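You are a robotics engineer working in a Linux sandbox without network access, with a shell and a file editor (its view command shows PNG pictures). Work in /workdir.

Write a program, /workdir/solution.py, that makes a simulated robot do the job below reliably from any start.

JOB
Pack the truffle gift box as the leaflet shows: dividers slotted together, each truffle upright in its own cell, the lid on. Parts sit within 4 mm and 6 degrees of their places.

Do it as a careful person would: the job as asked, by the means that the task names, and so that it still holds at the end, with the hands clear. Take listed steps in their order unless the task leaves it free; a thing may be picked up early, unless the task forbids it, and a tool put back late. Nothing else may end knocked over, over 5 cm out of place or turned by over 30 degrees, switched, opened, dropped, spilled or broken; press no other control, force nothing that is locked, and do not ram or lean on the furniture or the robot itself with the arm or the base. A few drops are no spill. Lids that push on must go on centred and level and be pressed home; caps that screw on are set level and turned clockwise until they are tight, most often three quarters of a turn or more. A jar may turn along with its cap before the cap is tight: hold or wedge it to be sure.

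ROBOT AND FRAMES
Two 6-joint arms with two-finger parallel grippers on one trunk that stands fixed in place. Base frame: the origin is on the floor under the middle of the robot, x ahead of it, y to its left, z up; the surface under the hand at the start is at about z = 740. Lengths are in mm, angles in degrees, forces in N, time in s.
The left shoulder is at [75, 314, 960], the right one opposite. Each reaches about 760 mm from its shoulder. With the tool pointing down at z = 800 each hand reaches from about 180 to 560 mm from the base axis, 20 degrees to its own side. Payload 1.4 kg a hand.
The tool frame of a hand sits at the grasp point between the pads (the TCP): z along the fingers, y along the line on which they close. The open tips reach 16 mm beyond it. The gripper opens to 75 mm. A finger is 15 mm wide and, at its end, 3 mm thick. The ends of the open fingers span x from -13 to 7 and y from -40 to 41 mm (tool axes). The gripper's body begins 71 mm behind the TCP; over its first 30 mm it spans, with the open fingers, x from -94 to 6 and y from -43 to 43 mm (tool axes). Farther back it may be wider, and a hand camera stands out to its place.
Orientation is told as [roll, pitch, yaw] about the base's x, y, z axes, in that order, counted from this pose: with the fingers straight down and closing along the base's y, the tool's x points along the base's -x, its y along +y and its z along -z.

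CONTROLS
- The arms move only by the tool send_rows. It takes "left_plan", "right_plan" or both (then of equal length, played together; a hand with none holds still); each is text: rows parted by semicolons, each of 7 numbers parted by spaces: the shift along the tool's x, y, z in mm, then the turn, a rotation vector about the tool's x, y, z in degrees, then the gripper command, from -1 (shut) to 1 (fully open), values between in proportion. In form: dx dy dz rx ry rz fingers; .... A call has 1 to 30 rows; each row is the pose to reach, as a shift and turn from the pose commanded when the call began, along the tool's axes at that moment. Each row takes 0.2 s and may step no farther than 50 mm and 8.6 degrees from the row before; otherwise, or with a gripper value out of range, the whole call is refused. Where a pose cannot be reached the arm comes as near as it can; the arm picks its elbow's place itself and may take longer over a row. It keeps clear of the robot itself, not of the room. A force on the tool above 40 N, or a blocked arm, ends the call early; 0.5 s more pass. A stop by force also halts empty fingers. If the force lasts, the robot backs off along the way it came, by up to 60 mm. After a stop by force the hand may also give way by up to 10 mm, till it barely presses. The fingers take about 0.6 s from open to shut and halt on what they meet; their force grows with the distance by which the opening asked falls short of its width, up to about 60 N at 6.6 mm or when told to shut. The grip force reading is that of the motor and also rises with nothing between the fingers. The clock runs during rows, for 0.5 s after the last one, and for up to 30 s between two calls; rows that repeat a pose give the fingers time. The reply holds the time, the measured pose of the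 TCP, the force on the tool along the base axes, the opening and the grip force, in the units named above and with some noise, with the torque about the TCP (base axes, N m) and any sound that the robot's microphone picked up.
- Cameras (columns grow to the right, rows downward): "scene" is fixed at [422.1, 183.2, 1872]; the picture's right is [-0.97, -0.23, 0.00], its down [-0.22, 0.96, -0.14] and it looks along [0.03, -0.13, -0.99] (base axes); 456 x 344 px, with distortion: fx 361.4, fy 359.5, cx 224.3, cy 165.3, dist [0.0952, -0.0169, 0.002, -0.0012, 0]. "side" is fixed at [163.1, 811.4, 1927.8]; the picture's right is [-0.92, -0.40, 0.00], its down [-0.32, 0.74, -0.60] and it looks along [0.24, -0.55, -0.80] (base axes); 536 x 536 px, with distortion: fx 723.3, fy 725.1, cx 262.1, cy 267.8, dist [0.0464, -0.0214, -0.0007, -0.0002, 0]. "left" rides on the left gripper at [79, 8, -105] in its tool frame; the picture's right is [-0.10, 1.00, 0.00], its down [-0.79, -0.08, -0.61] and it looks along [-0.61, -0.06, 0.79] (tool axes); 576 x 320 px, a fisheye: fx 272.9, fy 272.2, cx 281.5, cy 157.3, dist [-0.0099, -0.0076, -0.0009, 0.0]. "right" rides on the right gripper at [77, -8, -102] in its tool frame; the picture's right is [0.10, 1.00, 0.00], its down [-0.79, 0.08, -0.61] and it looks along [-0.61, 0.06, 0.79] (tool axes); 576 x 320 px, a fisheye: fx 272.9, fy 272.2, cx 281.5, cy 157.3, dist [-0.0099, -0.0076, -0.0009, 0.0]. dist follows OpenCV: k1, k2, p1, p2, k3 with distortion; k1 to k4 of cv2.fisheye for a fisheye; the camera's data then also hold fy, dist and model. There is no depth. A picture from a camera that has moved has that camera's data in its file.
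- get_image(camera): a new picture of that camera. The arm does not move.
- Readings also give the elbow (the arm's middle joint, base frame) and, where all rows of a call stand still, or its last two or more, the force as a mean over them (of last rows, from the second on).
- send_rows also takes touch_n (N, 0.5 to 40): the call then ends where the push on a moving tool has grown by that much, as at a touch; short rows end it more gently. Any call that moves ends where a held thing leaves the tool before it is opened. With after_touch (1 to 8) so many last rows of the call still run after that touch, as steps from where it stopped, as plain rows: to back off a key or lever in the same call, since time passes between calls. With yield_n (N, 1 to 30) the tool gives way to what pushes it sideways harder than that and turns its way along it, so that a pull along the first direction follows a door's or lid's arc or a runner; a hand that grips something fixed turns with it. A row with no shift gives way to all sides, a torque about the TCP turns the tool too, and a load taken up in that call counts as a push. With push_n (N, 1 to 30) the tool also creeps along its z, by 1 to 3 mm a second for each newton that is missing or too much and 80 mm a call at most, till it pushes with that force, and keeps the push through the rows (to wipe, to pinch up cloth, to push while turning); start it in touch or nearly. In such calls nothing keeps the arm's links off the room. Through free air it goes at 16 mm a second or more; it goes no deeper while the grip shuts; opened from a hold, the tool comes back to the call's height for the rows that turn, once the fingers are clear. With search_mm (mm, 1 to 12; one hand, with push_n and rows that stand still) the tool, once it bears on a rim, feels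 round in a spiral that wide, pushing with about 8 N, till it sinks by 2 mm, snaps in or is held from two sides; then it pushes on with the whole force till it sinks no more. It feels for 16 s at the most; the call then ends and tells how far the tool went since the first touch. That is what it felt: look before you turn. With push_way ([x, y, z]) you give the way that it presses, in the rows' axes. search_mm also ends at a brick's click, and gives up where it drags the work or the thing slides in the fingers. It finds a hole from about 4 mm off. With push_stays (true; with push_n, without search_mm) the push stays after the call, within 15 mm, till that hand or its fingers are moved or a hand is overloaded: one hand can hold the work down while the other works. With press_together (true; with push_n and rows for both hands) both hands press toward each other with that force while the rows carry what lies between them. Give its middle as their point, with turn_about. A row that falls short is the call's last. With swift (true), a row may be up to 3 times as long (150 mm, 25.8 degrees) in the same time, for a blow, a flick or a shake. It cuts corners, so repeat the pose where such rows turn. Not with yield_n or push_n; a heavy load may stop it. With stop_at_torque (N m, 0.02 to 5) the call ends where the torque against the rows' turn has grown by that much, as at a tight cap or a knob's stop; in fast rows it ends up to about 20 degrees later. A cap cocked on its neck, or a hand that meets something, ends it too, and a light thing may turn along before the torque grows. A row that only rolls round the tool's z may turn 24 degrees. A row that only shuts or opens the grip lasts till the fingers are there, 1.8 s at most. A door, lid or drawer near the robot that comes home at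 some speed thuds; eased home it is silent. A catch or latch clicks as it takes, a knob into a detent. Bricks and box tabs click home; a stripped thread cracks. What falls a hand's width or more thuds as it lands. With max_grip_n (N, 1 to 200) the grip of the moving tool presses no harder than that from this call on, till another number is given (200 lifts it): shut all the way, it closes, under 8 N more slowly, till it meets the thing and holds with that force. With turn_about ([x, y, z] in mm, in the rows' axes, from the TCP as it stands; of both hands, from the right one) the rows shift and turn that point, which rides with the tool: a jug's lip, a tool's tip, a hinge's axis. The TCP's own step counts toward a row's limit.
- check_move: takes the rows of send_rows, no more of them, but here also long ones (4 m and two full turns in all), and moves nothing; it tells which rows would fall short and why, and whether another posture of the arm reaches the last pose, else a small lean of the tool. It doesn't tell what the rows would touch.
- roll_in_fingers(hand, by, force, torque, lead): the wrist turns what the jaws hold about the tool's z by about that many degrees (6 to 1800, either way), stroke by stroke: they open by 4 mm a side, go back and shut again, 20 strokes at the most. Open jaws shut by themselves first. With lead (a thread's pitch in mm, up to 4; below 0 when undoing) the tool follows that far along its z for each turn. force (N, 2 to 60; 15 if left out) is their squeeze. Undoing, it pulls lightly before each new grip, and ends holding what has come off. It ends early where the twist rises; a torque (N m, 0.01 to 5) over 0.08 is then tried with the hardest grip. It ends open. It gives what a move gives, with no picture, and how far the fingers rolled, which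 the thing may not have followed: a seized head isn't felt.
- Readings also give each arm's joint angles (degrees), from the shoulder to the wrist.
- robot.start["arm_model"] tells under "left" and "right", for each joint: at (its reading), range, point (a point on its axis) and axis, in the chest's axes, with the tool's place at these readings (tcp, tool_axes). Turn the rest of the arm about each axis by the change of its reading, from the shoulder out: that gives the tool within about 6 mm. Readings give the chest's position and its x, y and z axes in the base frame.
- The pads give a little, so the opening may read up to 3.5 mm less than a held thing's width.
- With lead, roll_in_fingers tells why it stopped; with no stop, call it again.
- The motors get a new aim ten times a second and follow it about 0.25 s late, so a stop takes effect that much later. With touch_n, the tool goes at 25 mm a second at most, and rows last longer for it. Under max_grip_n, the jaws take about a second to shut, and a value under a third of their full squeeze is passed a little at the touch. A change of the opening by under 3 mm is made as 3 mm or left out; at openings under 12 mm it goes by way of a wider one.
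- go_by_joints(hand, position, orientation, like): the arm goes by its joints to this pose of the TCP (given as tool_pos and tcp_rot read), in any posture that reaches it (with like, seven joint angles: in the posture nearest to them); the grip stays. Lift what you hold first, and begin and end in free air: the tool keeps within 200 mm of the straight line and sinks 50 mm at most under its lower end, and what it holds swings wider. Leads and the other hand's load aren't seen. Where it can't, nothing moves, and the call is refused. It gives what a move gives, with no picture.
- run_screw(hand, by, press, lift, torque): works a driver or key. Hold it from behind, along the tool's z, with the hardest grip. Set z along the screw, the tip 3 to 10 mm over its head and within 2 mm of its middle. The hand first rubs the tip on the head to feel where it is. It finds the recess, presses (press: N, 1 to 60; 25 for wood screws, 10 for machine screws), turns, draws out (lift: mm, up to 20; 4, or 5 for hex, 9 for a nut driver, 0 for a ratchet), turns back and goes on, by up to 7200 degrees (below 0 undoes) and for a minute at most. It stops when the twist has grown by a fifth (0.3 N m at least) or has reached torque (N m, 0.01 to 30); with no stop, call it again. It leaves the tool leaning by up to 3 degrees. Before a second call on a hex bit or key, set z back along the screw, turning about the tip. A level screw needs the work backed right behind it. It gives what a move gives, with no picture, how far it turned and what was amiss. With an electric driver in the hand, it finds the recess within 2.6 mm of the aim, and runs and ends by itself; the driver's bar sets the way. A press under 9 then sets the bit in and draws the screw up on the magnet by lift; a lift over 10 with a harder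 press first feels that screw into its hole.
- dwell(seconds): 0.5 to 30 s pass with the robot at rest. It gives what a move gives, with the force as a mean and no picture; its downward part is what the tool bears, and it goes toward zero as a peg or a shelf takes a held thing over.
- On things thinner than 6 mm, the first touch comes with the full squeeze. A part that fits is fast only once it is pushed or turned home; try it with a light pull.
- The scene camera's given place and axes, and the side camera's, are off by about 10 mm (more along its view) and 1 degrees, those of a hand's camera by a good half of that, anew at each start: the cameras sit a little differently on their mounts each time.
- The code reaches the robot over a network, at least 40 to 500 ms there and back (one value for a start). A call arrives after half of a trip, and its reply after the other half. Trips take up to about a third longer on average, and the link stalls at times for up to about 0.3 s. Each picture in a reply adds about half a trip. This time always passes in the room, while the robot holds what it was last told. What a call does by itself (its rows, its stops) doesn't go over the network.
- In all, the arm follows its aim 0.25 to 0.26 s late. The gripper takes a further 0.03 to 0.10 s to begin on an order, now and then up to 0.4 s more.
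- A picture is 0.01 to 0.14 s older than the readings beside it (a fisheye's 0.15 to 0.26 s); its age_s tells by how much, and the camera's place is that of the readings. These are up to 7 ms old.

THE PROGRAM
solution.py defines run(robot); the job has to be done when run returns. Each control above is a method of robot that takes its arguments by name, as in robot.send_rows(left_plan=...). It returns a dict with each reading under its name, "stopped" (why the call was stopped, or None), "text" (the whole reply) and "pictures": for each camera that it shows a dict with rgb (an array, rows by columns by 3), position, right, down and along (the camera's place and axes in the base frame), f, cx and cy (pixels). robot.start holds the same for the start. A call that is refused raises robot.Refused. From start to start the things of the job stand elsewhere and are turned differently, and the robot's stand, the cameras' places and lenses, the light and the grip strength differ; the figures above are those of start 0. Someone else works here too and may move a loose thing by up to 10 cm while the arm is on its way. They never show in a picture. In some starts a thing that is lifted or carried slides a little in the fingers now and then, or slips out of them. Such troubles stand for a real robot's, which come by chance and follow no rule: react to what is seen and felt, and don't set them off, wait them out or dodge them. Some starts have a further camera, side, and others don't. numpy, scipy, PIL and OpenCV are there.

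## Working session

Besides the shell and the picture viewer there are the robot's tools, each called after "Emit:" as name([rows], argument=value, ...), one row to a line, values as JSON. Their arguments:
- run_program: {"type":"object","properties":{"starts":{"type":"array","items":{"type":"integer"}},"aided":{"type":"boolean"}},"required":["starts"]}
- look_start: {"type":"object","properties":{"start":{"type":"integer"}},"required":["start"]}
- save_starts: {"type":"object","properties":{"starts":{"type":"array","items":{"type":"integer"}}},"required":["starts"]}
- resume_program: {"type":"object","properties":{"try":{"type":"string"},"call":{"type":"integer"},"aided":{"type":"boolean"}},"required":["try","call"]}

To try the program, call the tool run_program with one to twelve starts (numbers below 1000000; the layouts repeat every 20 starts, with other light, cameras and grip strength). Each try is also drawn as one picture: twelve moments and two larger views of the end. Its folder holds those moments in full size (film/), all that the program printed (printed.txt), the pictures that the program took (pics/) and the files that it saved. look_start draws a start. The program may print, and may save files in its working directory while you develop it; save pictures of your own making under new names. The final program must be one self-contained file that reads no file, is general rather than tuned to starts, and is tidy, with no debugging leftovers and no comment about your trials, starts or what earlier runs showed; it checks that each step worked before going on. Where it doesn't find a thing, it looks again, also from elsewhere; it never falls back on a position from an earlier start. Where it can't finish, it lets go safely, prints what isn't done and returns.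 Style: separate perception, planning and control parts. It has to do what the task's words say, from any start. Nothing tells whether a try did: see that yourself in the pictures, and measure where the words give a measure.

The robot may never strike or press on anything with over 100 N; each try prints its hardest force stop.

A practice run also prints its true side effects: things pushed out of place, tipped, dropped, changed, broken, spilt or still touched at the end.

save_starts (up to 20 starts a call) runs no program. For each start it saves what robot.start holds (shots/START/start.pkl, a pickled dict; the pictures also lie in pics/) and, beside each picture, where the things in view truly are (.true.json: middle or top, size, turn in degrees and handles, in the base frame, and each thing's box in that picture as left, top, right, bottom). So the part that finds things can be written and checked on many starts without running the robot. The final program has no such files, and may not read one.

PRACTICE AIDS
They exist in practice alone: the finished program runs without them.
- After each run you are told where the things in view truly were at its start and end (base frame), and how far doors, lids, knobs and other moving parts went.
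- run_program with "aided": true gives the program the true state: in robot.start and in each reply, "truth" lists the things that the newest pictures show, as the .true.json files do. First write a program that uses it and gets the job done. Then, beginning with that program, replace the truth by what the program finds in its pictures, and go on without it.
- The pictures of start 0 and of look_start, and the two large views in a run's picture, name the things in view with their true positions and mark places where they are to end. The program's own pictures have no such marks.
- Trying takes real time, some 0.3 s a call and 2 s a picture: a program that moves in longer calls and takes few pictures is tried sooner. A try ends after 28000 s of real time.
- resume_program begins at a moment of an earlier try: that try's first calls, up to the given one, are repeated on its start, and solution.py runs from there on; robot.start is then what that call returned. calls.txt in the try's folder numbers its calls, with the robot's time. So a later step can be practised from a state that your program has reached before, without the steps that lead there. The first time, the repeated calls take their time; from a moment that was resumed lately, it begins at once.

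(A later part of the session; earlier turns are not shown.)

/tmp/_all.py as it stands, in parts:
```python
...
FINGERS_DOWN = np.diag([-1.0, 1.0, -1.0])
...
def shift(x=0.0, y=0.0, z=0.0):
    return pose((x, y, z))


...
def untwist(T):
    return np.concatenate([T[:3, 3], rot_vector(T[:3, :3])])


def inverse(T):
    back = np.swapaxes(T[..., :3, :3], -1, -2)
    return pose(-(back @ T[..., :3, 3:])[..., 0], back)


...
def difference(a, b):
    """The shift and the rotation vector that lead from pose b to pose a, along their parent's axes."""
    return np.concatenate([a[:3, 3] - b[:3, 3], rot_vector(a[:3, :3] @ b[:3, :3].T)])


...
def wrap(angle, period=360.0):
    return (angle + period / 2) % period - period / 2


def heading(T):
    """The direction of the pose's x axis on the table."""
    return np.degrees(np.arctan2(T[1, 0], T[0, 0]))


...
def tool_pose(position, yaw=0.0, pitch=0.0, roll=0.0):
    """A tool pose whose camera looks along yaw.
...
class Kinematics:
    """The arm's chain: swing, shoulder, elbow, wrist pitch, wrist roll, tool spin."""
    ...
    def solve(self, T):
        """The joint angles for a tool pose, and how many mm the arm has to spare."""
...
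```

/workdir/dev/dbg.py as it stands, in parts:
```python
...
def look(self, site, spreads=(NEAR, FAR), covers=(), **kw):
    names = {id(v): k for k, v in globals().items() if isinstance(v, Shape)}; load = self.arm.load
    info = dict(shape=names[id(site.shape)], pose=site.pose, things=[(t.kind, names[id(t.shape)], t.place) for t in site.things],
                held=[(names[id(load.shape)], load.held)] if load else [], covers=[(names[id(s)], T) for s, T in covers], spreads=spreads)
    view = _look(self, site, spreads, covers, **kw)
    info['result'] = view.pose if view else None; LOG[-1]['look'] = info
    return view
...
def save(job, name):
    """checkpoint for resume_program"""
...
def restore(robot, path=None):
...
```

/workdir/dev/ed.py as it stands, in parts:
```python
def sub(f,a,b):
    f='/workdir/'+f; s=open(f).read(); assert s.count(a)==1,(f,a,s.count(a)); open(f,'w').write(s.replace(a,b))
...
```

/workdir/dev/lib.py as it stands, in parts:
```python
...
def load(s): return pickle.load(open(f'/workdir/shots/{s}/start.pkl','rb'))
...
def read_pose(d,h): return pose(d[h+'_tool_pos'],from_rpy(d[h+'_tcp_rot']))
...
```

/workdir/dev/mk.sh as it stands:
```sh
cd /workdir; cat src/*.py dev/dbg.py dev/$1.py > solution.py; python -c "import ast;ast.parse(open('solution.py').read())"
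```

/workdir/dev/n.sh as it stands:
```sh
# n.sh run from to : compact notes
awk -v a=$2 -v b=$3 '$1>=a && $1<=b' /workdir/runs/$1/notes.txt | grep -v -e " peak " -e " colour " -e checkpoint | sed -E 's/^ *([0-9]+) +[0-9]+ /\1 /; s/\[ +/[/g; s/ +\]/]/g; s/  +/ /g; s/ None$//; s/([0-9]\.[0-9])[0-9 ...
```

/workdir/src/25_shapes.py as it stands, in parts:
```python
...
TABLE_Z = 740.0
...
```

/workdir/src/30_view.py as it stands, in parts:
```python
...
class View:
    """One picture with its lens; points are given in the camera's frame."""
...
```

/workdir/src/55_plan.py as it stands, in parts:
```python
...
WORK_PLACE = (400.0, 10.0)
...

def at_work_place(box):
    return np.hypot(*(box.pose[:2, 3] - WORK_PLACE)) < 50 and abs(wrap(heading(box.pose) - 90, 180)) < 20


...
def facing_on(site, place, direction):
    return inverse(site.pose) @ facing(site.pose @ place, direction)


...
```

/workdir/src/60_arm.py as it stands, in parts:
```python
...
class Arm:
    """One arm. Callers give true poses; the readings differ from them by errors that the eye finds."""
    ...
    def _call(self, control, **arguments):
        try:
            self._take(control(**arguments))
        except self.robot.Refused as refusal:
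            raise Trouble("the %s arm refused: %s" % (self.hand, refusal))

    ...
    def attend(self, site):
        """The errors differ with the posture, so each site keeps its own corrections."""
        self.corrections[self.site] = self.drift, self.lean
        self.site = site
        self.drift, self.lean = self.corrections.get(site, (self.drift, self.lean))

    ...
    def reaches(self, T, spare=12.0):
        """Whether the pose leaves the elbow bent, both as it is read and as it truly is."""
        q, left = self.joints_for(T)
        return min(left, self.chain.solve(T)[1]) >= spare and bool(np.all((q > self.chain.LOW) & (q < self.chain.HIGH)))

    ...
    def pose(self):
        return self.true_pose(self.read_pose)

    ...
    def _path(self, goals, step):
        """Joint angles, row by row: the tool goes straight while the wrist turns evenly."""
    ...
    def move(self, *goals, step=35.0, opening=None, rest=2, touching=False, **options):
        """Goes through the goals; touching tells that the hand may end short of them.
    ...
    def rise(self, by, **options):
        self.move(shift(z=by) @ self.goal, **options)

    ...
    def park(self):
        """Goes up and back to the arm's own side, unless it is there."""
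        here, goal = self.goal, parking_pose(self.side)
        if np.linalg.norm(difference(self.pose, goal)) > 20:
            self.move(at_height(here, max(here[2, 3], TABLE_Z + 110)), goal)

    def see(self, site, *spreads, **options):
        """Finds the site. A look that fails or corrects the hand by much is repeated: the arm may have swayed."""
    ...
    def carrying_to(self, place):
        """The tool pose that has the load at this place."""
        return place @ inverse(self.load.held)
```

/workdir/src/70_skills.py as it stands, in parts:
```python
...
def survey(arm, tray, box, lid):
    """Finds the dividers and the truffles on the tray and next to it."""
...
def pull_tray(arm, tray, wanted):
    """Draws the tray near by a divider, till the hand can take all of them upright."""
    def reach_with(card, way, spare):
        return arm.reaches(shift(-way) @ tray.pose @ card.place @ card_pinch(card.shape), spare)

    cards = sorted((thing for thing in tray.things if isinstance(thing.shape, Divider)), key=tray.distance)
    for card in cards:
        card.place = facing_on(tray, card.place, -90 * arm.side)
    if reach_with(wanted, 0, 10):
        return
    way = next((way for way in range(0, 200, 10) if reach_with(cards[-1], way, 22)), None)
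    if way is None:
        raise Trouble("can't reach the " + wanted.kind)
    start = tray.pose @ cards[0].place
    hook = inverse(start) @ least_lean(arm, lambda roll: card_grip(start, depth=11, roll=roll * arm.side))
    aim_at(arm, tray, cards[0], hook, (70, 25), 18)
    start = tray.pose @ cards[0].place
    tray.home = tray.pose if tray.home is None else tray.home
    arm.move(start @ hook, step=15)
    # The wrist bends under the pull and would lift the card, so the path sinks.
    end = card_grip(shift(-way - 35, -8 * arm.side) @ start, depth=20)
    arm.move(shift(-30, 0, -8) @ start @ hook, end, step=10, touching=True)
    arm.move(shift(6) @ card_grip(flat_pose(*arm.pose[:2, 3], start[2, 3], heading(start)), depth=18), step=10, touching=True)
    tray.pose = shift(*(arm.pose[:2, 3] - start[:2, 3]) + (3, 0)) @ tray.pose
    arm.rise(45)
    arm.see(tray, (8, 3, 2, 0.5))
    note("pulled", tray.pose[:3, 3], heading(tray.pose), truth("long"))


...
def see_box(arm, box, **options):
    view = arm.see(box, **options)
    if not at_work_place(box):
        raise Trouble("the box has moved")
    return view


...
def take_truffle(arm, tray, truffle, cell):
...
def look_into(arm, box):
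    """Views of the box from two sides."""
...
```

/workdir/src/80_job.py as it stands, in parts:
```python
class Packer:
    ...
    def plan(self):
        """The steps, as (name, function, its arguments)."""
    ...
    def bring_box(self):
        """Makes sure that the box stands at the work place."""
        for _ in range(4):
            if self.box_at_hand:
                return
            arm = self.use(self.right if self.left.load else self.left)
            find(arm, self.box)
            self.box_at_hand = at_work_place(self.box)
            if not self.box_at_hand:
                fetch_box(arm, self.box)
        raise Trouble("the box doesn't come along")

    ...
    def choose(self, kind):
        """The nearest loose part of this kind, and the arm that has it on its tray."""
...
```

```bash
cd /workdir/runs; for d in 024* 025* 028*; do echo -n "$d: "; grep -E " in_hand " $d/notes.txt | sed -E 's/\[ +/[/g; s/  +/ /g' | awk '{gsub(/\[/,"");gsub(/\]/,""); if ($8==0 && $9==0 || $8=="0." || $8=="-0.") printf "%s,%s ", $5,$7}'; echo; echo -n "    cards: "; grep -E "^ *[0-9]+ +[0-9]+ (card|level) " $d/notes.txt | sed -E 's/\[ +/[/g; s/  +/ /g' | awk '{gsub(/\[/,"");gsub(/\]/,""); if ($3=="card") printf "c%s ", $4; else printf "z%s,r%s | ", $6,$8}'; echo; done
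```

```text
024_start0: 0.53,-0.56 1.42,-0.35 1.16,-0.01 0.99,-0.3 1.43,-0.66 0.53,-0.88 1.04,-0.32 0.41,-0.04 0.7,-1.27 1.25,-0.56 0.82,-0.4 0.38,-0.03 
    cards: c-1.75 z2.45,r0.08 | c-1.25 z2.06,r-0.47 | c-1.25 z-0.23,r-0.23 | c-1.00 z-0.31,r-0.09 | c-0.50 z1.07,r0.06 | 
024_start1: 1.13,-0.71 -0.59,-0.6 1.01,-0.99 0.23,-0.31 0.93,-0.78 0.89,-1.23 -0.53,-1.19 0.23,1.99 1.51,-0.28 0.81,-0.72 2.66,1.99 -0.37,-0.26 -0.11,0.99 0.74,0.64 
    cards: c-2.75 z0.23,r-0.19 | c-0.50 z0.51,r-0.13 | c0.50 z1.13,r0.21 | c-3.00 z0.92,r-0.31 | c1.75 z-0.94,r0.45 | 
024_start2: 0.54,-0.21 0.55,-1.19 -1.11,-0.66 -0.22,-0.21 1.01,-0.47 -0.42,-0.34 1.08,-0.89 -0.57,-0.08 1.06,-0.26 1.46,-0.1 0.5,0.22 -0.19,0.5 
    cards: c0.75 z1.81,r0.02 | c0.25 z4.01,r-0.78 | c-0.50 z1.07,r-0.07 | c-0.75 z0.38,r0.05 | c-0.50 z-0.01,r-0.08 | 
024_start3: 1.04,-0.69 -0.22,-0.06 0.68,-0.95 -0.6,-0.15 -0.13,-1.25 0.66,-0.41 0.22,-0.23 0.63,-1.08 0.39,-0.44 1.41,0.14 0.43,-0.19 0.92,0.93 
    cards: c-0.75 z2.3,r-0.32 | c-0.75 z1.59,r-0.53 | c-1.25 z-0.85,r-0.44 | c-7.50 z0.06,r-0.04 | c-0.50 z2.76,r0.12 | 
025_start104: -0.59,-1.26 1.3,-1.16 -0.57,-0.55 1.29,-0.54 1.57,-0.63 0.31,-0.41 2.61,-1.64 3.54,-1.54 -0.03,0.88 2.11,-1.25 0.98,-1.58 2.3,-1.01 0.98,0.12 
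    cards: c-1.75 z1.94,r-0.07 | c-1.50 z5.36,r-0.28 | c-0.75 z1.58,r0.4 | c1.50 z0.29,r-0.02 | c-1.00 z0.87,r0.35 | 
025_start105: 0.44,-0.02 1.37,-0.47 0.2,0.27 1.64,-0.08 1.16,-0.4 1.2,-0.28 -0.05,-0.06 1.46,0.05 0.32,1.02 2.72,-0.32 0.08,0.18 0.88,0.75 0.25,0.47 
    cards: c-0.75 z1.92,r-0.09 | c-0.75 z2.05,r-0.18 | c-1.50 z1.72,r-0.05 | c-1.50 z1.19,r0.14 | c-0.25 z1.56,r0.03 | 
025_start106: -0.22,0.17 0.84,-0.01 1.04,-0.09 1.1,0.78 2.87,1.83 0.58,-0.14 -0.29,-0.23 0.92,-1.18 0.31,0.27 0.75,-0.3 -1.91,-0.94 1.13,-0.08 
    cards: c2.75 z1.59,r0.32 | c-8.00 c4.00 c-6.75 z0.01,r0.45 | c10.00 z2.56,r0.19 | c11.00 z1.18,r0.18 | c11.75 z2.76,r-0.02 | 
025_start107: 2.2,0.09 1.08,-0.68 3.47,3.14 -1.11,-0.45 1.02,0.08 1.27,-0.8 -0.05,-0.28 0.97,-0.84 0.13,-0.4 1.88,-1.09 1.07,0.06 0.8,-0.23 0.39,-0.07 1.97,1.57 
    cards: c0.25 z1.13,r0.26 | c0.75 z-0.8,r-0.27 | c-0.75 z1.22,r0.15 | c-1.75 z-0.13,r-0.11 | c-1.25 z0.88,r-0.17 | 
025_start109: 
    cards: c-0.50 z-18.68,r1.73 | c0.25 z-1.73,r0.32 | c7.00 z0.17,r0.4 | c13.75 z-0.65,r0.2 | c14.00 z-0.35,r0.23 | c15.50 z-0.12,r0.29 | c14.75 c15.50 z0.6,r-0.37 | c6.75 z-1.57,r0.91 | c8.25 z0.66,r0.26 | c15.50 z-1.63,r0.46 | c12.50 c8.75 z-4.27,r1.23 | c8.00 z-2.03,r0.29 | c7.75 z1.15,r0.1 | c-13.00 z-0.44,r0.49 | c14.00 c16.75 z6.29,r-0.38 | c16.00 z-2.86,r0.04 | c16.25 z-1.64,r0.33 | c12.50 z-1.04,r0.33 | c16.25 c16.75 z1.26,r-0.21 | c16.75 z-0.26,r-0.01 | c10.25 z-0.68,r0.11 | c16.75 z-0.44,r0.14 | 
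025_start110: 
    cards: c-2.00 z-2.37,r-0.29 | c0.75 z0.36,r-0.41 | c5.75 c2.00 c0.75 
025_start111: 0.89,-0.57 1.83,-0.16 -0.36,-0.24 1.23,-0.32 2.02,-0.9 3.78,2.62 1.38,-0.84 0.7,-1.5 0.52,0.64 0.16,-1.17 0.45,0.33 0.97,0.21 2.2,-1.01 0.69,-1.15 
    cards: c-0.50 z1.33,r0.24 | c-0.75 z1.93,r-0.81 | c1.50 z1.48,r0.19 | c-1.00 z0.21,r0.04 | c1.75 z2.22,r-0.29 | 
025_start112: 1.2,-0.26 1.36,-0.94 -0.14,0.28 0.57,-0.16 1.95,-0.79 0.62,-0.8 -0.21,1.57 
    cards: c-1.25 z0.82,r0.01 | c-2.00 z2.43,r0.13 | c1.75 z1.43,r0.53 | c1.00 z2.97,r-0.09 | c9.50 z2.07,r-0.08 | 
028_start106: -0.82,0.39 -0.91,-0.64 1.74,-0.65 1.06,-0.52 -0.22,1.19 0.89,0.11 0.07,0.39 1.45,-0.79 0.17,0.47 1.74,-0.14 0.25,0.38 0.67,-0.2 
    cards: c-1.25 z-0.97,r-0.37 | c1.25 z1.22,r-0.3 | c11.00 z-1.15,r0.01 | c4.00 z-1.08,r-0.31 | c11.25 z-0.12,r0.07 | 
028_start109: 
    cards: c1.00 c-0.25 c0.25 c0.00 
028_start110: -0.15,-0.99 -0.24,-0.71 -0.41,-0.79 -0.63,0.41 0.37,-1.65 0.66,-0.92 0.23,0.64 0.33,-2.09 1.82,0.23 1.86,0.08 0.72,-0.21 -0.94,-0.32 
    cards: c-1.25 z1.16,r-0.04 | c-0.25 z-1.5,r-0.41 | c0.50 z-1.33,r-0.11 | c0.00 z0.07,r-0.18 | c-1.50 z-2.6,r0.49 | 
028_start112: 0.93,-0.21 -0.62,0.39 0.79,0.19 0.78,-0.78 -0.43,-0.57 -0.25,0.52 -0.5,-0.07 1.05,-0.33 0.34,0.15 1.94,-0.27 0.07,1.5 
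    cards: c-2.50 z0.57,r0.02 | c-1.00 z1.4,r-0.21 | c2.50 z-0.43,r0.08 | c0.50 z-1.88,r-0.1 | c1.50 z-0.32,r0.1 | c2.25 z-4.23,r-0.66 | c6.75 z-0.05,r0.17 | 
```

```bash
cd /workdir; sh dev/n.sh 028_start109 1 90 150 | grep -v -e " move " -e " fit " -e " bar " | cut -c1-130 | tail -32; echo; sh dev/n.sh 028_start106 98 118 150
```

```text
36 learn left [4.3 -0.7 1. 16.0 -9.8 -4.6 -1.4 -0. 0.4] 1.80
36 step calibrate the right arm
39 locate right box 0.8 [8.7 -44.6 -0.3 -3.9 -1.9 3.0]
40 locate right box 0.8 [0.0 -0.1 -0.0 -0.4 -0.0 0.1]
40 learn right [3.6 0.5 -0.1 12.6 8.8 -4.5 0. 0.0 -0.0] 0.90
42 locate right box 0.8 [-1.7 -1.6 0.0 -1.2 -0.1 0.4]
42 learn right [3.8 0.7 0.0 12.8 10.3 -5.2 -0.1 0.0 0.1] 0.96
44 locate right box 0.8 [0.8 1.0 -0.0 0.4 -0.1 0.2]
44 learn right [3.9 0.7 -0.1 13.7 9.8 -5.0 0.1 -0.2 -0.2] 1.20
44 step place a long divider
47 locate left left tray 0.9 [0.6 -4.3 -0.5 2.9 -0.7 -0.3]
49 locate left left tray 0.9 [0.3 -2.9 -0.0 -0.3 0.0 0.4]
51 locate left left tray 0.9 [-0.3 -1.7 -0.3 0.5 0.0 -0.4]
51 survey [('lon', 657, 332), ('lon', 695, 328), ('car', 466, 306), ('car', 468, 422), ('car', 467, 364), ('car', 465, 248), ('coc
53 locate left left tray 0.9 [4.4 5.0 0.6 -1.9 -0.3 0.3]
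55 locate left left tray 0.9 [-0.1 0.0 0.0 0.1 -0.1 -0.0]
60 locate left left tray 0.9 [3.4 2.4 -1.7 -0.1 0.2 -0.1]
60 pulled [468.8 334.7 740.] -2.2 [(543, 347, 759, -91, 0), (583, 346, 759, -91, 0)]
62 locate left left tray 0.9 [-0.8 1.3 0.0 1.3 -0. -0.1]
64 locate left left tray 0.9 [-0.0 -0.6 -0.0 -0.1 0. 0.0]
70 locate left box 0.9 [28.5 -0.0 -0.0 -0.7 0.0 -0.1]
70 TROUBLE place a long divider the box has moved
72 card 1.0 44.6 67.99
75 locate right box 0.8 [-27.7 1.2 0.0 3.5 -0.3 0.0]
78 locate left box 0.9 [27.3 -1.5 -0.1 0.3 -0.0 -0.0]
78 TROUBLE place a long divider the box has moved
80 card -0.2 43.9 64.91
83 locate right box 0.7 [-27.5 1.2 0.2 0.3 -0.0 0.0]
86 locate left box 0.9 [27.2 -0.8 -0.2 -0.6 0.0 0.1]
88 locate left box 0.9 [1.0 -0.6 -0.1 -0.1 -0.0 -0.2]
88 TROUBLE place a long divider the box has moved
90 card 0.2 47.9 67.85

98 move left [570.1 372.4 816.9] [-3.6 -3.1 -4.5 0.1 1.5 0.1] [4.5 0.3 -2.8] 13.40
99 locate left left tray 0.7 [-22.7 -0.0 -0.3 15.9 -0.2 -3.6]
100 locate left left tray 0.9 [1.2 0.1 0.4 12.2 0.2 -2.6]
100 fit long divider 0.9 [3.0 1.4 0. -0.8]
101 move left [559.8 374.7 827.2] [6.0 0.6 4.8 0.1 -1.4 -0.2] [4.6 -0.2 -0.2] 13.40
102 locate left left tray 0.5 [22.4 -2.6 1.1 -2.0 0.8 1.1]
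103 locate left left tray 0.9 [9.4 6.1 -1.0 -27.9 -0.7 5.0]
103 fit long divider 0.8 [-0.0 0.7 -0.1 2.5]
104 move left [577.2 376.5 822.4] [-0.3 0.9 2.0 -0.1 -0.1 0.1] [1.1 0.5 -0.6] 13.40
105 locate left left tray 0.9 [2.0 0.5 0.0 -1.2 -0.1 0.3]
105 fit long divider 1.0 [0.3 -0.1 0.1 -0.1]
106 move left [590.7 376.7 795.4] [7.1 0.8 4.6 0.0 -1.8 -0.0] [-2. -0.8 4.] 13.50
107 locate left left tray 0.9 [5.9 -0.2 -0.1 -15.4 -0.1 4.2]
108 locate left left tray 0.9 [-12.6 -1.0 0.0 8.9 0.0 -2.0]
108 fit long divider 0.9 [-0.8 -0.1 -0.0 -2.5]
109 move left [584.5 377.2 790.0] [3.1 1.2 12.9 0.8 -0.8 -0.0] [-3.7 -1.8 18.] 13.30
109 TROUBLE place a long divider the left hand came down on something
110 move left [274.2 312.3 873.9] [-5.6 2.1 4.3 -0.1 1.5 -0.3] [1.8 0.5 0.5] 13.40
112 move left [351.8 62.9 849.9] [-0.9 -0.7 0.0 0.1 0.4 0.5] [-3. 2.2 0.2] 75.00
113 locate left box 0.9 [0.3 0.2 0.2 2.2 -0.2 0.3]
114 move left [429.4 61.6 842.7] [2.0 0.3 2.6 0.0 -0.3 0.1] [-4.1 2.9 0.1] 75.00
115 locate left box 0.9 [2.9 -1.4 0.0 -0.0 0.0 -0.3]
116 move left [370.7 -6.4 837.2] [-1.7 -0.3 -2.6 -0.1 0.5 -0.2] [3.8 -3.9 -1.1] 75.00
117 locate left box 0.8 [-3.1 1.1 -0.1 -2.2 -0.0 0.]
117 fit long divider 0.2 [0. -0.9 0.2 0.2]
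118 move left [367.3 395.9 871.1] [-1.1 -0.5 1.1 0.3 -0.2 0.2] [-1.1 -0.6 -1.4] 75.00
```

```bash
cd /workdir; cat dev/lib.py | head -40; cat > dev/t31.py <<'E'
import sys,pickle,glob,numpy as np
sys.path.insert(0,'/workdir/dev')
from lib import *
for r in sorted(glob.glob('/workdir/runs/028*')):
    L=pickle.load(open(r+'/log.pkl','rb')); out=[]; ds=[]; prev=None
    for e in L:
        h=e['cam']
        if h not in('left','right'): continue
        v=View(e['pic'])
        rd=e['read']; T=pose(rd[h+'_tool_pos'],Rotation.from_euler('xyz',rd[h+'_tcp_rot'],degrees=True).as_matrix()@FINGERS_DOWN)
        e['T']=T; e['V']=v.pose
    for h in('left','right'):
        E=[e for e in L if e['cam']==h]
        M=np.median([inverse(e['T'])@e['V'] for e in E],0)
        for e in E:
            d=difference(e['V']@np.linalg.inv(M),e['T']); n=np.linalg.norm(d[:3]); ds.append(n)
            if n>1.5: out.append('%d%s:%.1f'%(e['n'],h[0],n))
    print(r[-3:],len(ds),np.percentile(ds,[50,90,97]).round(2),' '.join(out))
E
python dev/t31.py
```

```text
import glob,pickle,json,sys
_src=''.join(open(f).read() for f in sorted(glob.glob('/workdir/src/*.py')))
open('/tmp/_all.py','w').write(_src)
exec(compile(_src,'/tmp/_all.py','exec'))
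np.set_printoptions(precision=2,suppress=True,linewidth=170)
def load(s): return pickle.load(open(f'/workdir/shots/{s}/start.pkl','rb'))
def from_rpy(a): return Rotation.from_euler('xyz',a,degrees=True).as_matrix()@FINGERS_DOWN
def read_pose(d,h): return pose(d[h+'_tool_pos'],from_rpy(d[h+'_tcp_rot']))
def draw(view,pts,sc=2,cols=None,crop=None):
    im=cv2.resize(view.rgb[...,::-1],None,fx=sc,fy=sc,interpolation=cv2.INTER_CUBIC)
    if not isinstance(pts,list): pts=[pts]
    for k,P in enumerate(pts):
        c=(cols or [(0,255,0),(255,0,255),(255,255,0),(0,0,255),(255,0,0)])[k%5]
        for u in view.pixels(P):
            x,y=np.rint((u+.5)*sc-.5).astype(int)
            if 0<=x<im.shape[1] and 0<=y<im.shape[0]: im[y:y+1+(sc>2),x:x+1+(sc>2)]=c
    if view.fisheye: im=im[::-1,::-1].copy()
    if crop: im=im[int(crop[1]*sc):int(crop[3]*sc),int(crop[0]*sc):int(crop[2]*sc)]
    return im
def sheet(ims,cols,out='/tmp/a.png'):
    H=max(i.shape[0] for i in ims);W=max(i.shape[1] for i in ims)
    ims=[cv2.copyMakeBorder(i,0,H-i.shape[0],0,W-i.shape[1],0) for i in ims]
    while len(ims)%cols: ims.append(ims[0]*0)
    cv2.imwrite(out,np.vstack([np.hstack(ims[i:i+cols]) for i in range(0,len(ims),cols)]))
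class ShapeFit(Fit):
    """place(x)-> list of Edges in camera frames; for identification only"""
    def __init__(s,views,place,spread):
        Fit.__init__(s,[(v,e,None) for v,e in zip(views,place(np.zeros(len(spread))))],spread);s.place=place;s.views=views
    def _outlines(s,x,stride=1): return [v.outline(e.points,e.tangents) for v,e in zip(s.views,s.place(x))]
    def _jacobian(s,at,normals):
        return np.stack([((np.vstack([v.pixels(e.points) for v,e in zip(s.views,s.place(s.x+0.01*d))])-at)*normals).sum(1)/0.01 for d in np.eye(len(s.x))],1)
NOM={'left':pose([79,7.8,-105],rot([-28.37,-31.35,91.73])),'right':pose([79,-7.8,-104.2],rot([-30.53,-27.72,81.08]))}
def note(*a,**k): pass
KIND={'gift box':BOX,'long divider':LONG_DIVIDER,'short divider':SHORT_DIVIDER}
def true_things(log):
    """all things ever listed, by rounded position (for static scenes)"""
    out={}
    for e in log:
        for t in e['truth'] or []:
            out[(t['name'],tuple(t['centre']))]=t
106 199 [0.29 0.64 0.8 ] 53l:1.8 99l:2.9 100l:6.5 107l:3.4 108l:6.5
109 39 [0.22 0.52 0.58] 
110 179 [0.27 0.51 0.89] 204r:1.7
112 227 [0.29 0.58 0.79] 
```

```bash
cd /workdir; cat > dev/t31.py <<'E'
import sys,pickle,glob,numpy as np
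sys.path.insert(0,'/workdir/dev')
from lib import *
allq=[]
for r in sorted(glob.glob('/workdir/runs/02[458]*')):
    L=pickle.load(open(r+'/log.pkl','rb')); out=[]
    for h in('left','right'):
        E=[e for e in L if e['cam']==h]
        for e in E: e['T']=read_pose(e['read'],h); e['V']=View(e['pic']).pose
        M=np.median([inverse(e['T'])@e['V'] for e in E],0)
        for e in E:
            d=difference(e['V']@np.linalg.inv(M),e['T']); n=np.linalg.norm(d[:3]); q=Kinematics(1 if h=='left' else -1).solve(e['T'])[0]
            allq.append((q[2],n))
            if n>2: out.append('%d%s:%.1f(e%d,y%.1f)'%(e['n'],h[0],n,q[2],d[1]))
    print(r[-12:],' '.join(out))
a=np.array(allq)
for lo in range(15,120,10):
    m=(a[:,0]>=lo)&(a[:,0]<lo+10); print(lo,m.sum(),(a[m,1]>1.5).sum(),end=' | ')
E
python dev/t31.py; grep -E " (pulled|survey) " runs/028_start106/notes.txt | cut -c1-220 | head -5;  sh dev/n.sh 028_start106 119 150 110 | grep move
```

```text
s/024_start0 
s/024_start1 
s/024_start2 
s/024_start3 
025_start104 
025_start105 
025_start106 
025_start107 
025_start109 
025_start110 
025_start111 
025_start112 
028_start106 99l:2.9(e11,y-0.0) 100l:6.5(e11,y0.0) 107l:3.4(e0,y-0.0) 108l:6.5(e0,y-0.3)
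028_start109 
028_start110 
028_start112 
15 45 1 | 25 67 1 | 35 103 0 | 45 234 1 | 55 585 1 | 65 358 0 | 75 210 0 | 85 238 0 | 95 190 0 | 105 249 0 | 115 82 0 |   51   84 survey [('lon', 663, 350), ('lon', 703, 352), ('car', 472, 272), ('car', 474, 330), ('car', 476, 388), ('car', 478, 446), ('coc', 534, 327), ('coc', 536, 385), ('ras', 594, 325), ('ras', 596, 383), ('coc', 532,
  60  107 pulled [459.85 358.79 740.  ] -3.40 [(527, 346, 759, -92, 0), (567, 345, 759, -92, 0)]
 123  224 survey [('lon', 574, 346), ('car', 339, 274), ('car', 349, 449), ('car', 345, 391), ('car', 342, 333), ('coc', 406, 387), ('coc', 409, 445), ('coc', 402, 329), ('ras', 459, 267), ('ras', 462, 325), ('coc', 399,
 132  242 pulled [445.46 355.65 740.  ] -4.74 [(390, 7, 756, -87, 0), (552, 340, 759, -92, 0)]
 173  317 survey [('sho', 514, -277), ('sho', 479, -276), ('sho', 444, -276)]
120 move left [333.2 335.9 869.2] [1.2 -0.2 -0.6 -0.3 0.3 -0.2] [2.9 0.8 0.8] 75.00
122 move left [376.7 290.0 871.0] [0.5 -0.2 0.9 -0.2 -0.3 -0.2] [-3.4 0.9 0.1] 75.00
124 move left [572.9 346.9 848.4] [-0.4 0.4 3.4 0.3 -0.0 0.5] [2. 0.9 1.9] 17.90
126 move left [580.7 353.7 800.2] [1.2 0.9 0.1 -0.1 -0.2 -0.3] [-6.3 0.2 0.4] 17.90
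128 move left [580.7 353.4 776.0] [2.8 1.0 0.9 0.1 -0.4 -0.3] [-1.8 0.4 1.5] 17.90
129 move left [547.9 346.1 767.5] [24.7 1.6 0.0 0.5 -5.7 -1.0] [8.5 1.7 1.1] 18.50
130 move left [553.9 345.8 767.8] [0.0 -0.2 -0.1 0.2 -0.0 -0.2] [-6.8 0.3 1.3] 17.90
131 move left [553.2 346.9 811.0] [-0.6 0.8 -1.8 0.2 0.2 -0.1] [-1.9 -0.3 -1.4] 17.90
133 move left [563.2 372.9 821.7] [-0.5 2.2 -0.2 -0.0 0.0 0.5] [1.9 1.1 0.3] 14.00
135 move left [563.3 373.3 792.7] [0.7 1.9 1.7 -0.2 -0.0 0.3] [-0.7 0.1 1.2] 14.00
137 move left [561.9 371.3 779.5] [0.2 -0.2 2.5 -0.1 -0.1 0.0] [-2.2 0.8 2.1] 14.00
138 move left [560.9 370.4 776.8] [-0.7 -1.1 -0.1 -0.1 0. 0.0] [-0.7 0. 1.9] 14.00
139 move left [560.9 370.4 776.8] [-0.7 -1.1 -0.1 -0.1 0. -0.0] [-0.7 0.3 1.3] 14.00
140 move left [560.4 370.1 776.4] [-1.2 -1.4 -0.4 -0.1 0.1 -0.0] [1.9 0.8 -0.5] 14.00
141 move left [561.4 370. 776.2] [0.3 -0.8 -0.4 0.3 0. -0.2] [4.4 -0.3 0.8] 1.60
142 move left [561.3 369.8 784.3] [0.2 -0.9 -4.3 0.3 0.2 -0.2] [1.4 0.4 -1.8] 1.60
143 move left [560.5 368.6 847.1] [-0.5 -2.1 -1.5 0.3 0.3 -0.3] [7. 1.2 0.5] 1.60
144 move left [427.5 32.2 843.1] [0.9 -1.8 -0.3 -0. -0.0 -0.3] [-0.4 -0.2 2.1] 1.60
146 move left [427.0 36.6 771.2] [-0.2 -0.6 4.8 0.3 0.1 0.3] [2.7 -3.1 9.9] 1.60
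148 move left [426.9 36.7 771.1] [-0.3 -0.5 4.7 0.3 0.1 0.3] [3.1 -3.9 10.7] 1.40
149 move left [426.5 37.4 798.4] [-0.8 0.2 -3.9 0.1 0.0 0.3] [0.8 -0.6 -2.] 1.40
```

```bash
cd /workdir; python - <<'E'
import pickle
L=pickle.load(open('runs/028_start112/log.pkl','rb'))
for e in L:
    if e['n']==314:
        for t in e['truth']:
            if t['tilt']>20 or 'gift' in t['name']: print(t)
        print([t['name'] for t in e['truth']])
E
tail -42 dev/lib.py; grep checkpoint runs/028_start110/notes.txt | awk '{printf "%s:%s ",$4,$6}'; cat dev/ed.py
```

```text
{'name': 'gift box', 'centre': [414.0, 17.0, 759.0], 'size': [177.0, 135.0, 39.0], 'yaw': -87.0, 'tilt': 0, 'foot_top_z': [740.0, 779.0]}
{'name': 'carob truffle', 'centre': [395.0, 144.0, 754.0], 'size': [30.0, 30.0, 30.0], 'yaw': 78.0, 'tilt': 75, 'foot_top_z': [733.0, 775.0]}
['gift box', 'long divider', 'long divider', 'short divider', 'short divider', 'short divider', 'carob truffle', 'carob truffle', 'carob truffle', 'carob truffle', 'coconut truffle', 'coconut truffle', 'coconut truffle', 'coconut truffle', 'raspberry truffle', 'raspberry truffle']
    def _outlines(s,x,stride=1): return [v.outline(e.points,e.tangents) for v,e in zip(s.views,s.place(x))]
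    def _jacobian(s,at,normals):
        return np.stack([((np.vstack([v.pixels(e.points) for v,e in zip(s.views,s.place(s.x+0.01*d))])-at)*normals).sum(1)/0.01 for d in np.eye(len(s.x))],1)
NOM={'left':pose([79,7.8,-105],rot([-28.37,-31.35,91.73])),'right':pose([79,-7.8,-104.2],rot([-30.53,-27.72,81.08]))}
def note(*a,**k): pass
KIND={'gift box':BOX,'long divider':LONG_DIVIDER,'short divider':SHORT_DIVIDER}
def true_things(log):
    """all things ever listed, by rounded position (for static scenes)"""
    out={}
    for e in log:
        for t in e['truth'] or []:
            out[(t['name'],tuple(t['centre']))]=t
    return list(out.values())
def true_part(t):
    n=t['name'];sh=KIND.get(n) or (TRUFFLE if 'truffle' in n else LID if 'lid' in n else None)
    return sh and (sh,flat_pose(*t['centre'][:2],t['foot_top_z'][0],t['yaw']))
def logged_view(e):
    v=View(e['pic']);st=e['state'][e['cam']]
    for hull in hand_hulls(e['read'][e['cam']+'_gripper_width']): v.hide(apply(inverse(st['mount']),hull),3)
    v.pose=st['pose']@st['mount'];return v
def show_fit(fit,sc=1.5):
    ims={}
    for (view,_,_),(at,_),shown,good in zip(fit.sights,fit._outlines(fit.x),fit.shown,fit.matched):
        im=ims.setdefault(id(view.rgb),cv2.resize(view.rgb[...,::-1],None,fx=sc,fy=sc,interpolation=cv2.INTER_CUBIC))
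        for u,g in zip(at[shown],good[shown]):
            x,y=np.rint((u+.5)*sc-.5).astype(int);im[y:y+2,x:x+2]=(0,255,0) if g else (0,0,255)
    return [i[::-1,::-1] for i in ims.values()]
def restore(path,robot=None):
    class U(pickle.Unpickler):
        def persistent_load(s,k): return robot if k=='robot' else {} if k=='reply' else globals()[k]
    return U(open(path,'rb')).load()[1]
def site_of(L):
    s=Site(L['shape'],globals()[L['shape']]); s.pose=L['pose']; s.things=[Thing(k,globals()[n],T) for k,n,T in L['things']]; return s
class StubArm:
    def __init__(s,e): s.hand=e['cam']; s.pose=e['state'][s.hand]['pose']; s.opening=e['read'][s.hand+'_gripper_width']; s.load=None
    def correct(s,c): s.pose=displaced(s.pose,c)
def stub_eye(e):
    eye=Eye.__new__(Eye); eye.arm=StubArm(e); eye.mount=e['state'][e['cam']]['mount']; eye.picture=lambda:View(e['pic'])
    for sh,T in held_of(e.get('look',{'held':[]})): eye.arm.load=Thing('x',sh,None); eye.arm.load.held=T
    return eye
def held_of(L): return [(globals()[n],T) for n,T in L['held']]
MAT=TRAY
26:0 25:8 24:16 23:17 22:36 21:43 20:91 19:122 18:163 17:194 16:225 15:248 14:270 13:295 12:315 11:337 10:354 09:371 08:396 07:418 06:435 05:452 04:475 03:482 02:482 01:486 
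def sub(f,a,b):
    f='/workdir/'+f; s=open(f).read(); assert s.count(a)==1,(f,a,s.count(a)); open(f,'w').write(s.replace(a,b))
def cut(f,a,b,new):
    f='/workdir/'+f; s=open(f).read(); i=s.index(a); j=s.index(b,i) if b else len(s); open(f,'w').write(s[:i]+new+s[j:])
```

```bash
cd /workdir; python - <<'E'
import sys; sys.path.insert(0,'dev')
from ed import *
sub('src/55_plan.py','''def at_work_place(box):
    return np.hypot(*(box.pose[:2, 3] - WORK_PLACE)) < 50 and abs(wrap(heading(box.pose) - 90, 180)) < 20
''','''def at_work_place(box, within, turned):
    return np.hypot(*(box.pose[:2, 3] - WORK_PLACE)) < within and abs(wrap(heading(box.pose) - 90, 180)) < turned
''')
sub('src/70_skills.py','''    view = arm.see(box, **options)
    if not at_work_place(box):''','''    """The two arms' errors differ, so this allows more than the box is fetched to."""
    view = arm.see(box, **options)
    if not at_work_place(box, 70, 22):''')
sub('src/80_job.py','at_work_place(self.box)','at_work_place(self.box, 32, 14)')
sub('src/70_skills.py','arm.reaches(shift(-way) @ tray.pose','arm.reaches(shift(-way, 0, 60) @ tray.pose')
sub('src/70_skills.py','if reach_with(wanted, 0, 10):','if reach_with(wanted, 0, 8):')
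E
grep -n "reach_with" src/70_skills.py
cat > dev/e11.py <<'E'


def drop_on_way(arm, goal, share):
    path = arm._path([goal], 35.0); k = int(round(share * len(path)))
    path = path[:k + 1] + [path[min(k, len(path) - 1)]] * 2
    rows = [" ".join("%.3f" % v for v in (*untwist(inverse(arm.aim) @ T), -1 if i < k - 1 else 0.1)) for i, T in enumerate(path)]
    arm._call(arm.robot.send_rows, **{arm.hand + "_plan": "; ".join(rows)})
    arm.aim = arm.read_pose; arm.load = None; arm.asked_opening = 41


def main(robot):
    job = restore(robot); arm, box = job.left, job.box; tray = job.trays[arm]
    shares = SHARES
    for n, share in enumerate(shares):
        name, _, kind, place = job.steps.pop(0)
        try:
            arm, thing = job.choose(kind); place = facing_on(box, place, -45 * arm.side)
            take_truffle(arm, tray, thing, place)
            arm.attend(box)
            drop_on_way(arm, arm.carrying_to(box.pose @ shift(z=48) @ place), share)
            arm.rise(30)
            look_into(arm, box)
            print(n, share, kind, [(t['name'][:3], *[int(v) for v in t['centre']], t['tilt']) for t in STATE['truth'] if 'truffle' in t['name'] and (t['tilt'] > 3 or t['centre'][2] != 763)])
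        except Trouble as e:
            print(n, 'trouble', e); arm.park(); tray.things = []
    for y in (130, 200):
        for yaw in (-40, 0, 40):
            arm.move(tool_pose((330, y - yaw, TABLE_Z + 120), yaw, 10), opening=Arm.OPEN); arm.eye.look(box)
    survey(arm, tray, box, job.lid)
    job.steps = job.plan()[10:]; save(job, 'drop')


SHARES = [0.5, 0.15, 0.8, 1.0, 0.4, 0.9, 0.6, 1.0, 0.75, 0.3]
E
sh dev/mk.sh e11
```

```text
87:    def reach_with(card, way, spare):
93:    if reach_with(wanted, 0, 8):
95:    way = next((way for way in range(0, 200, 10) if reach_with(cards[-1], way, 22)), None)
```

Emit:
resume_program(try="028_start110", call=270, aided=true)

```text
start 110: the program ran to its end; ended at 628 s after 144 calls; force stops 0; side effects: none; picture: runs/029_start110/film.png
truly, at the start (base frame, mm): gift box middle [564.0, 57.0, 759.0], turned -99.0 degrees; long divider middle [658.0, 350.0, 759.0], turned -90.0 degrees; long divider middle [698.0, 350.0, 759.0], turned -90.0 degrees; short divider middle [448.0, -275.0, 759.0], turned -90.0 degrees; short divider middle [483.0, -275.0, 759.0], turned -90.0 degrees; short divider middle [518.0, -275.0, 759.0], turned -90.0 degrees; carob truffle middle [468.0, 437.0, 763.0], turned -90.0 degrees; carob truffle middle [468.0, 379.0, 763.0], turned -90.0 degrees; carob truffle middle [468.0, 321.0, 763.0], turned -90.0 degrees; carob truffle middle [468.0, 263.0, 763.0], turned -90.0 degrees; coconut truffle middle [528.0, 437.0, 763.0], turned -90.0 degrees; coconut truffle middle [528.0, 379.0, 763.0], turned -90.0 degrees; coconut truffle middle [528.0, 321.0, 763.0], turned -90.0 degrees; coconut truffle middle [528.0, 263.0, 763.0], turned -90.0 degrees; raspberry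 truffle middle [588.0, 437.0, 763.0], turned -90.0 degrees; raspberry truffle middle [588.0, 379.0, 763.0], turned -90.0 degrees
truly, at the end (base frame, mm): gift box middle [404.0, 13.0, 759.0], turned -91.0 degrees; long divider middle [383.0, 14.0, 756.0], turned -91.0 degrees; long divider middle [426.0, 12.0, 756.0], turned -91.0 degrees; short divider middle [405.0, 13.0, 756.0], turned 178.0 degrees; short divider middle [406.0, 55.0, 756.0], turned 178.0 degrees; short divider middle [404.0, -30.0, 756.0], turned 178.0 degrees; carob truffle middle [349.0, 411.0, 763.0], turned -94.0 degrees; carob truffle middle [317.0, 194.0, 755.0], turned -127.0 degrees; carob truffle middle [363.0, -50.0, 760.0], turned -98.0 degrees; carob truffle middle [364.0, 77.0, 760.0], turned -87.0 degrees; coconut truffle middle [437.0, 53.0, 782.0], turned -113.0 degrees; coconut truffle middle [390.0, 278.0, 763.0], turned -96.0 degrees; coconut truffle middle [406.0, -11.0, 759.0], turned -174.0 degrees; coconut truffle middle [403.0, 126.0, 755.0], turned -153.0 degrees; raspberry truffle middle [458.0, 321.0, 763.0], turned -97.0 degrees; raspberry truffle middle [320.0, 141.0, 755.0], turned -76.0 degrees
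resumed /workdir/runs/028_start110/cp_14.pkl
0 0.5 carob [('car', 317, 194, 755, 74), ('car', 363, -50, 760, 0), ('car', 364, 77, 760, 0)]
1 0.15 carob [('car', 317, 194, 755, 74), ('car', 363, -50, 760, 0), ('car', 364, 77, 760, 0)]
2 0.8 coconut [('car', 317, 194, 755, 74), ('car', 363, -50, 760, 0), ('car', 364, 77, 760, 0), ('coc', 405, 127, 755, 0)]
3 1.0 coconut [('car', 317, 194, 755, 74), ('car', 363, -50, 760, 0), ('car', 364, 77, 760, 0), ('coc', 406, -11, 759, 74), ('coc', 405, 127, 755, 0)]
4 0.4 coconut [('car', 317, 194, 755, 74), ('car', 363, -50, 760, 0), ('car', 364, 77, 760, 0), ('coc', 406, -11, 759, 74), ('coc', 405, 127, 755, 0)]
5 0.9 coconut [('car', 317, 194, 755, 74), ('car', 363, -50, 760, 0), ('car', 364, 77, 760, 0), ('coc', 437, 53, 782, 1), ('coc', 406, -11, 759, 74), ('coc', 405, 127, 755, 0)]
6 0.6 raspberry [('car', 317, 194, 755, 74), ('car', 363, -50, 760, 0), ('car', 364, 77, 760, 0), ('coc', 437, 53, 782, 1), ('coc', 406, -11, 759, 74), ('coc', 403, 126, 755, 0)]
7 1.0 raspberry [('car', 317, 194, 755, 74), ('car', 363, -50, 760, 0), ('car', 364, 77, 760, 0), ('coc', 437, 53, 782, 1), ('coc', 406, -11, 759, 74), ('coc', 403, 126, 755, 0)]
8 0.75 raspberry [('car', 317, 194, 755, 74), ('car', 363, -50, 760, 0), ('car', 364, 77, 760, 0), ('coc', 437, 53, 782, 1), ('coc', 406, -11, 759, 74), ('coc', 403, 126, 755, 0), ('ras', 320, 141, 755, 74)]
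9 0.3 raspberry [('car', 317, 194, 755, 74), ('car', 363, -50, 760, 0), ('car', 364, 77, 760, 0), ('coc', 437, 53, 782, 1), ('coc', 406, -11, 759, 74), ('coc', 403, 126, 755, 0), ('ras', 320, 141, 755, 74)]
```

```bash
cd /workdir/runs/029_start110; grep -E "locate left (box|left tray)" notes.txt | tail -11 | cut -c1-90; python - <<'E'
import cv2,pickle,numpy as np
L=pickle.load(open('log.pkl','rb'))
E=L[-11:]
ims=[e['pic']['rgb'][::-1,::-1,::-1] for e in (E[0],E[1],E[2],E[4],E[6],E[9])]
ims=[cv2.resize(i,None,fx=1.3,fy=1.3,interpolation=cv2.INTER_CUBIC) for i in ims]
cv2.imwrite('/tmp/a.png',np.vstack([np.hstack(ims[i:i+2]) for i in (0,2,4)]))
E
```

```text
 394  561 locate left box 0.83 [ 1.74  0.01  0.07  2.1  -0.06  0.21]
 396  564 locate left box 0.82 [-2.15 -0.39 -0.01 -2.1   0.02 -0.17]
 398  566 locate left box 0.78 [ 1.22  2.05 -0.09  3.63 -0.14 -0.08]
 400  569 locate left box 0.88 [-0.49  0.2  -0.01 -0.47 -0.03  0.04]
 402  571 locate left box 0.79 [ 0.25 -0.02 -0.17 -0.29  0.29 -0.19]
 404  574 locate left box 0.75 [ 1.41  0.56  0.29  2.46 -0.35  0.22]
 406  576 locate left box 0.85 [-1.84  0.03 -0.22  0.3  -0.    0.01]
 408  579 locate left box 0.87 [ 0.63  0.39  0.02 -2.25  0.14 -0.41]
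 410  582 locate left left tray 1.00 [-0.55 -3.64 -0.23 -0.48 -0.3   0.17]
 412  585 locate left left tray 1.00 [ 1.32 -0.82  0.1   0.25 -0.01 -0.1 ]
 414  587 locate left left tray 1.00 [-0.33  0.33 -0.13 -0.07  0.4  -0.06]
```

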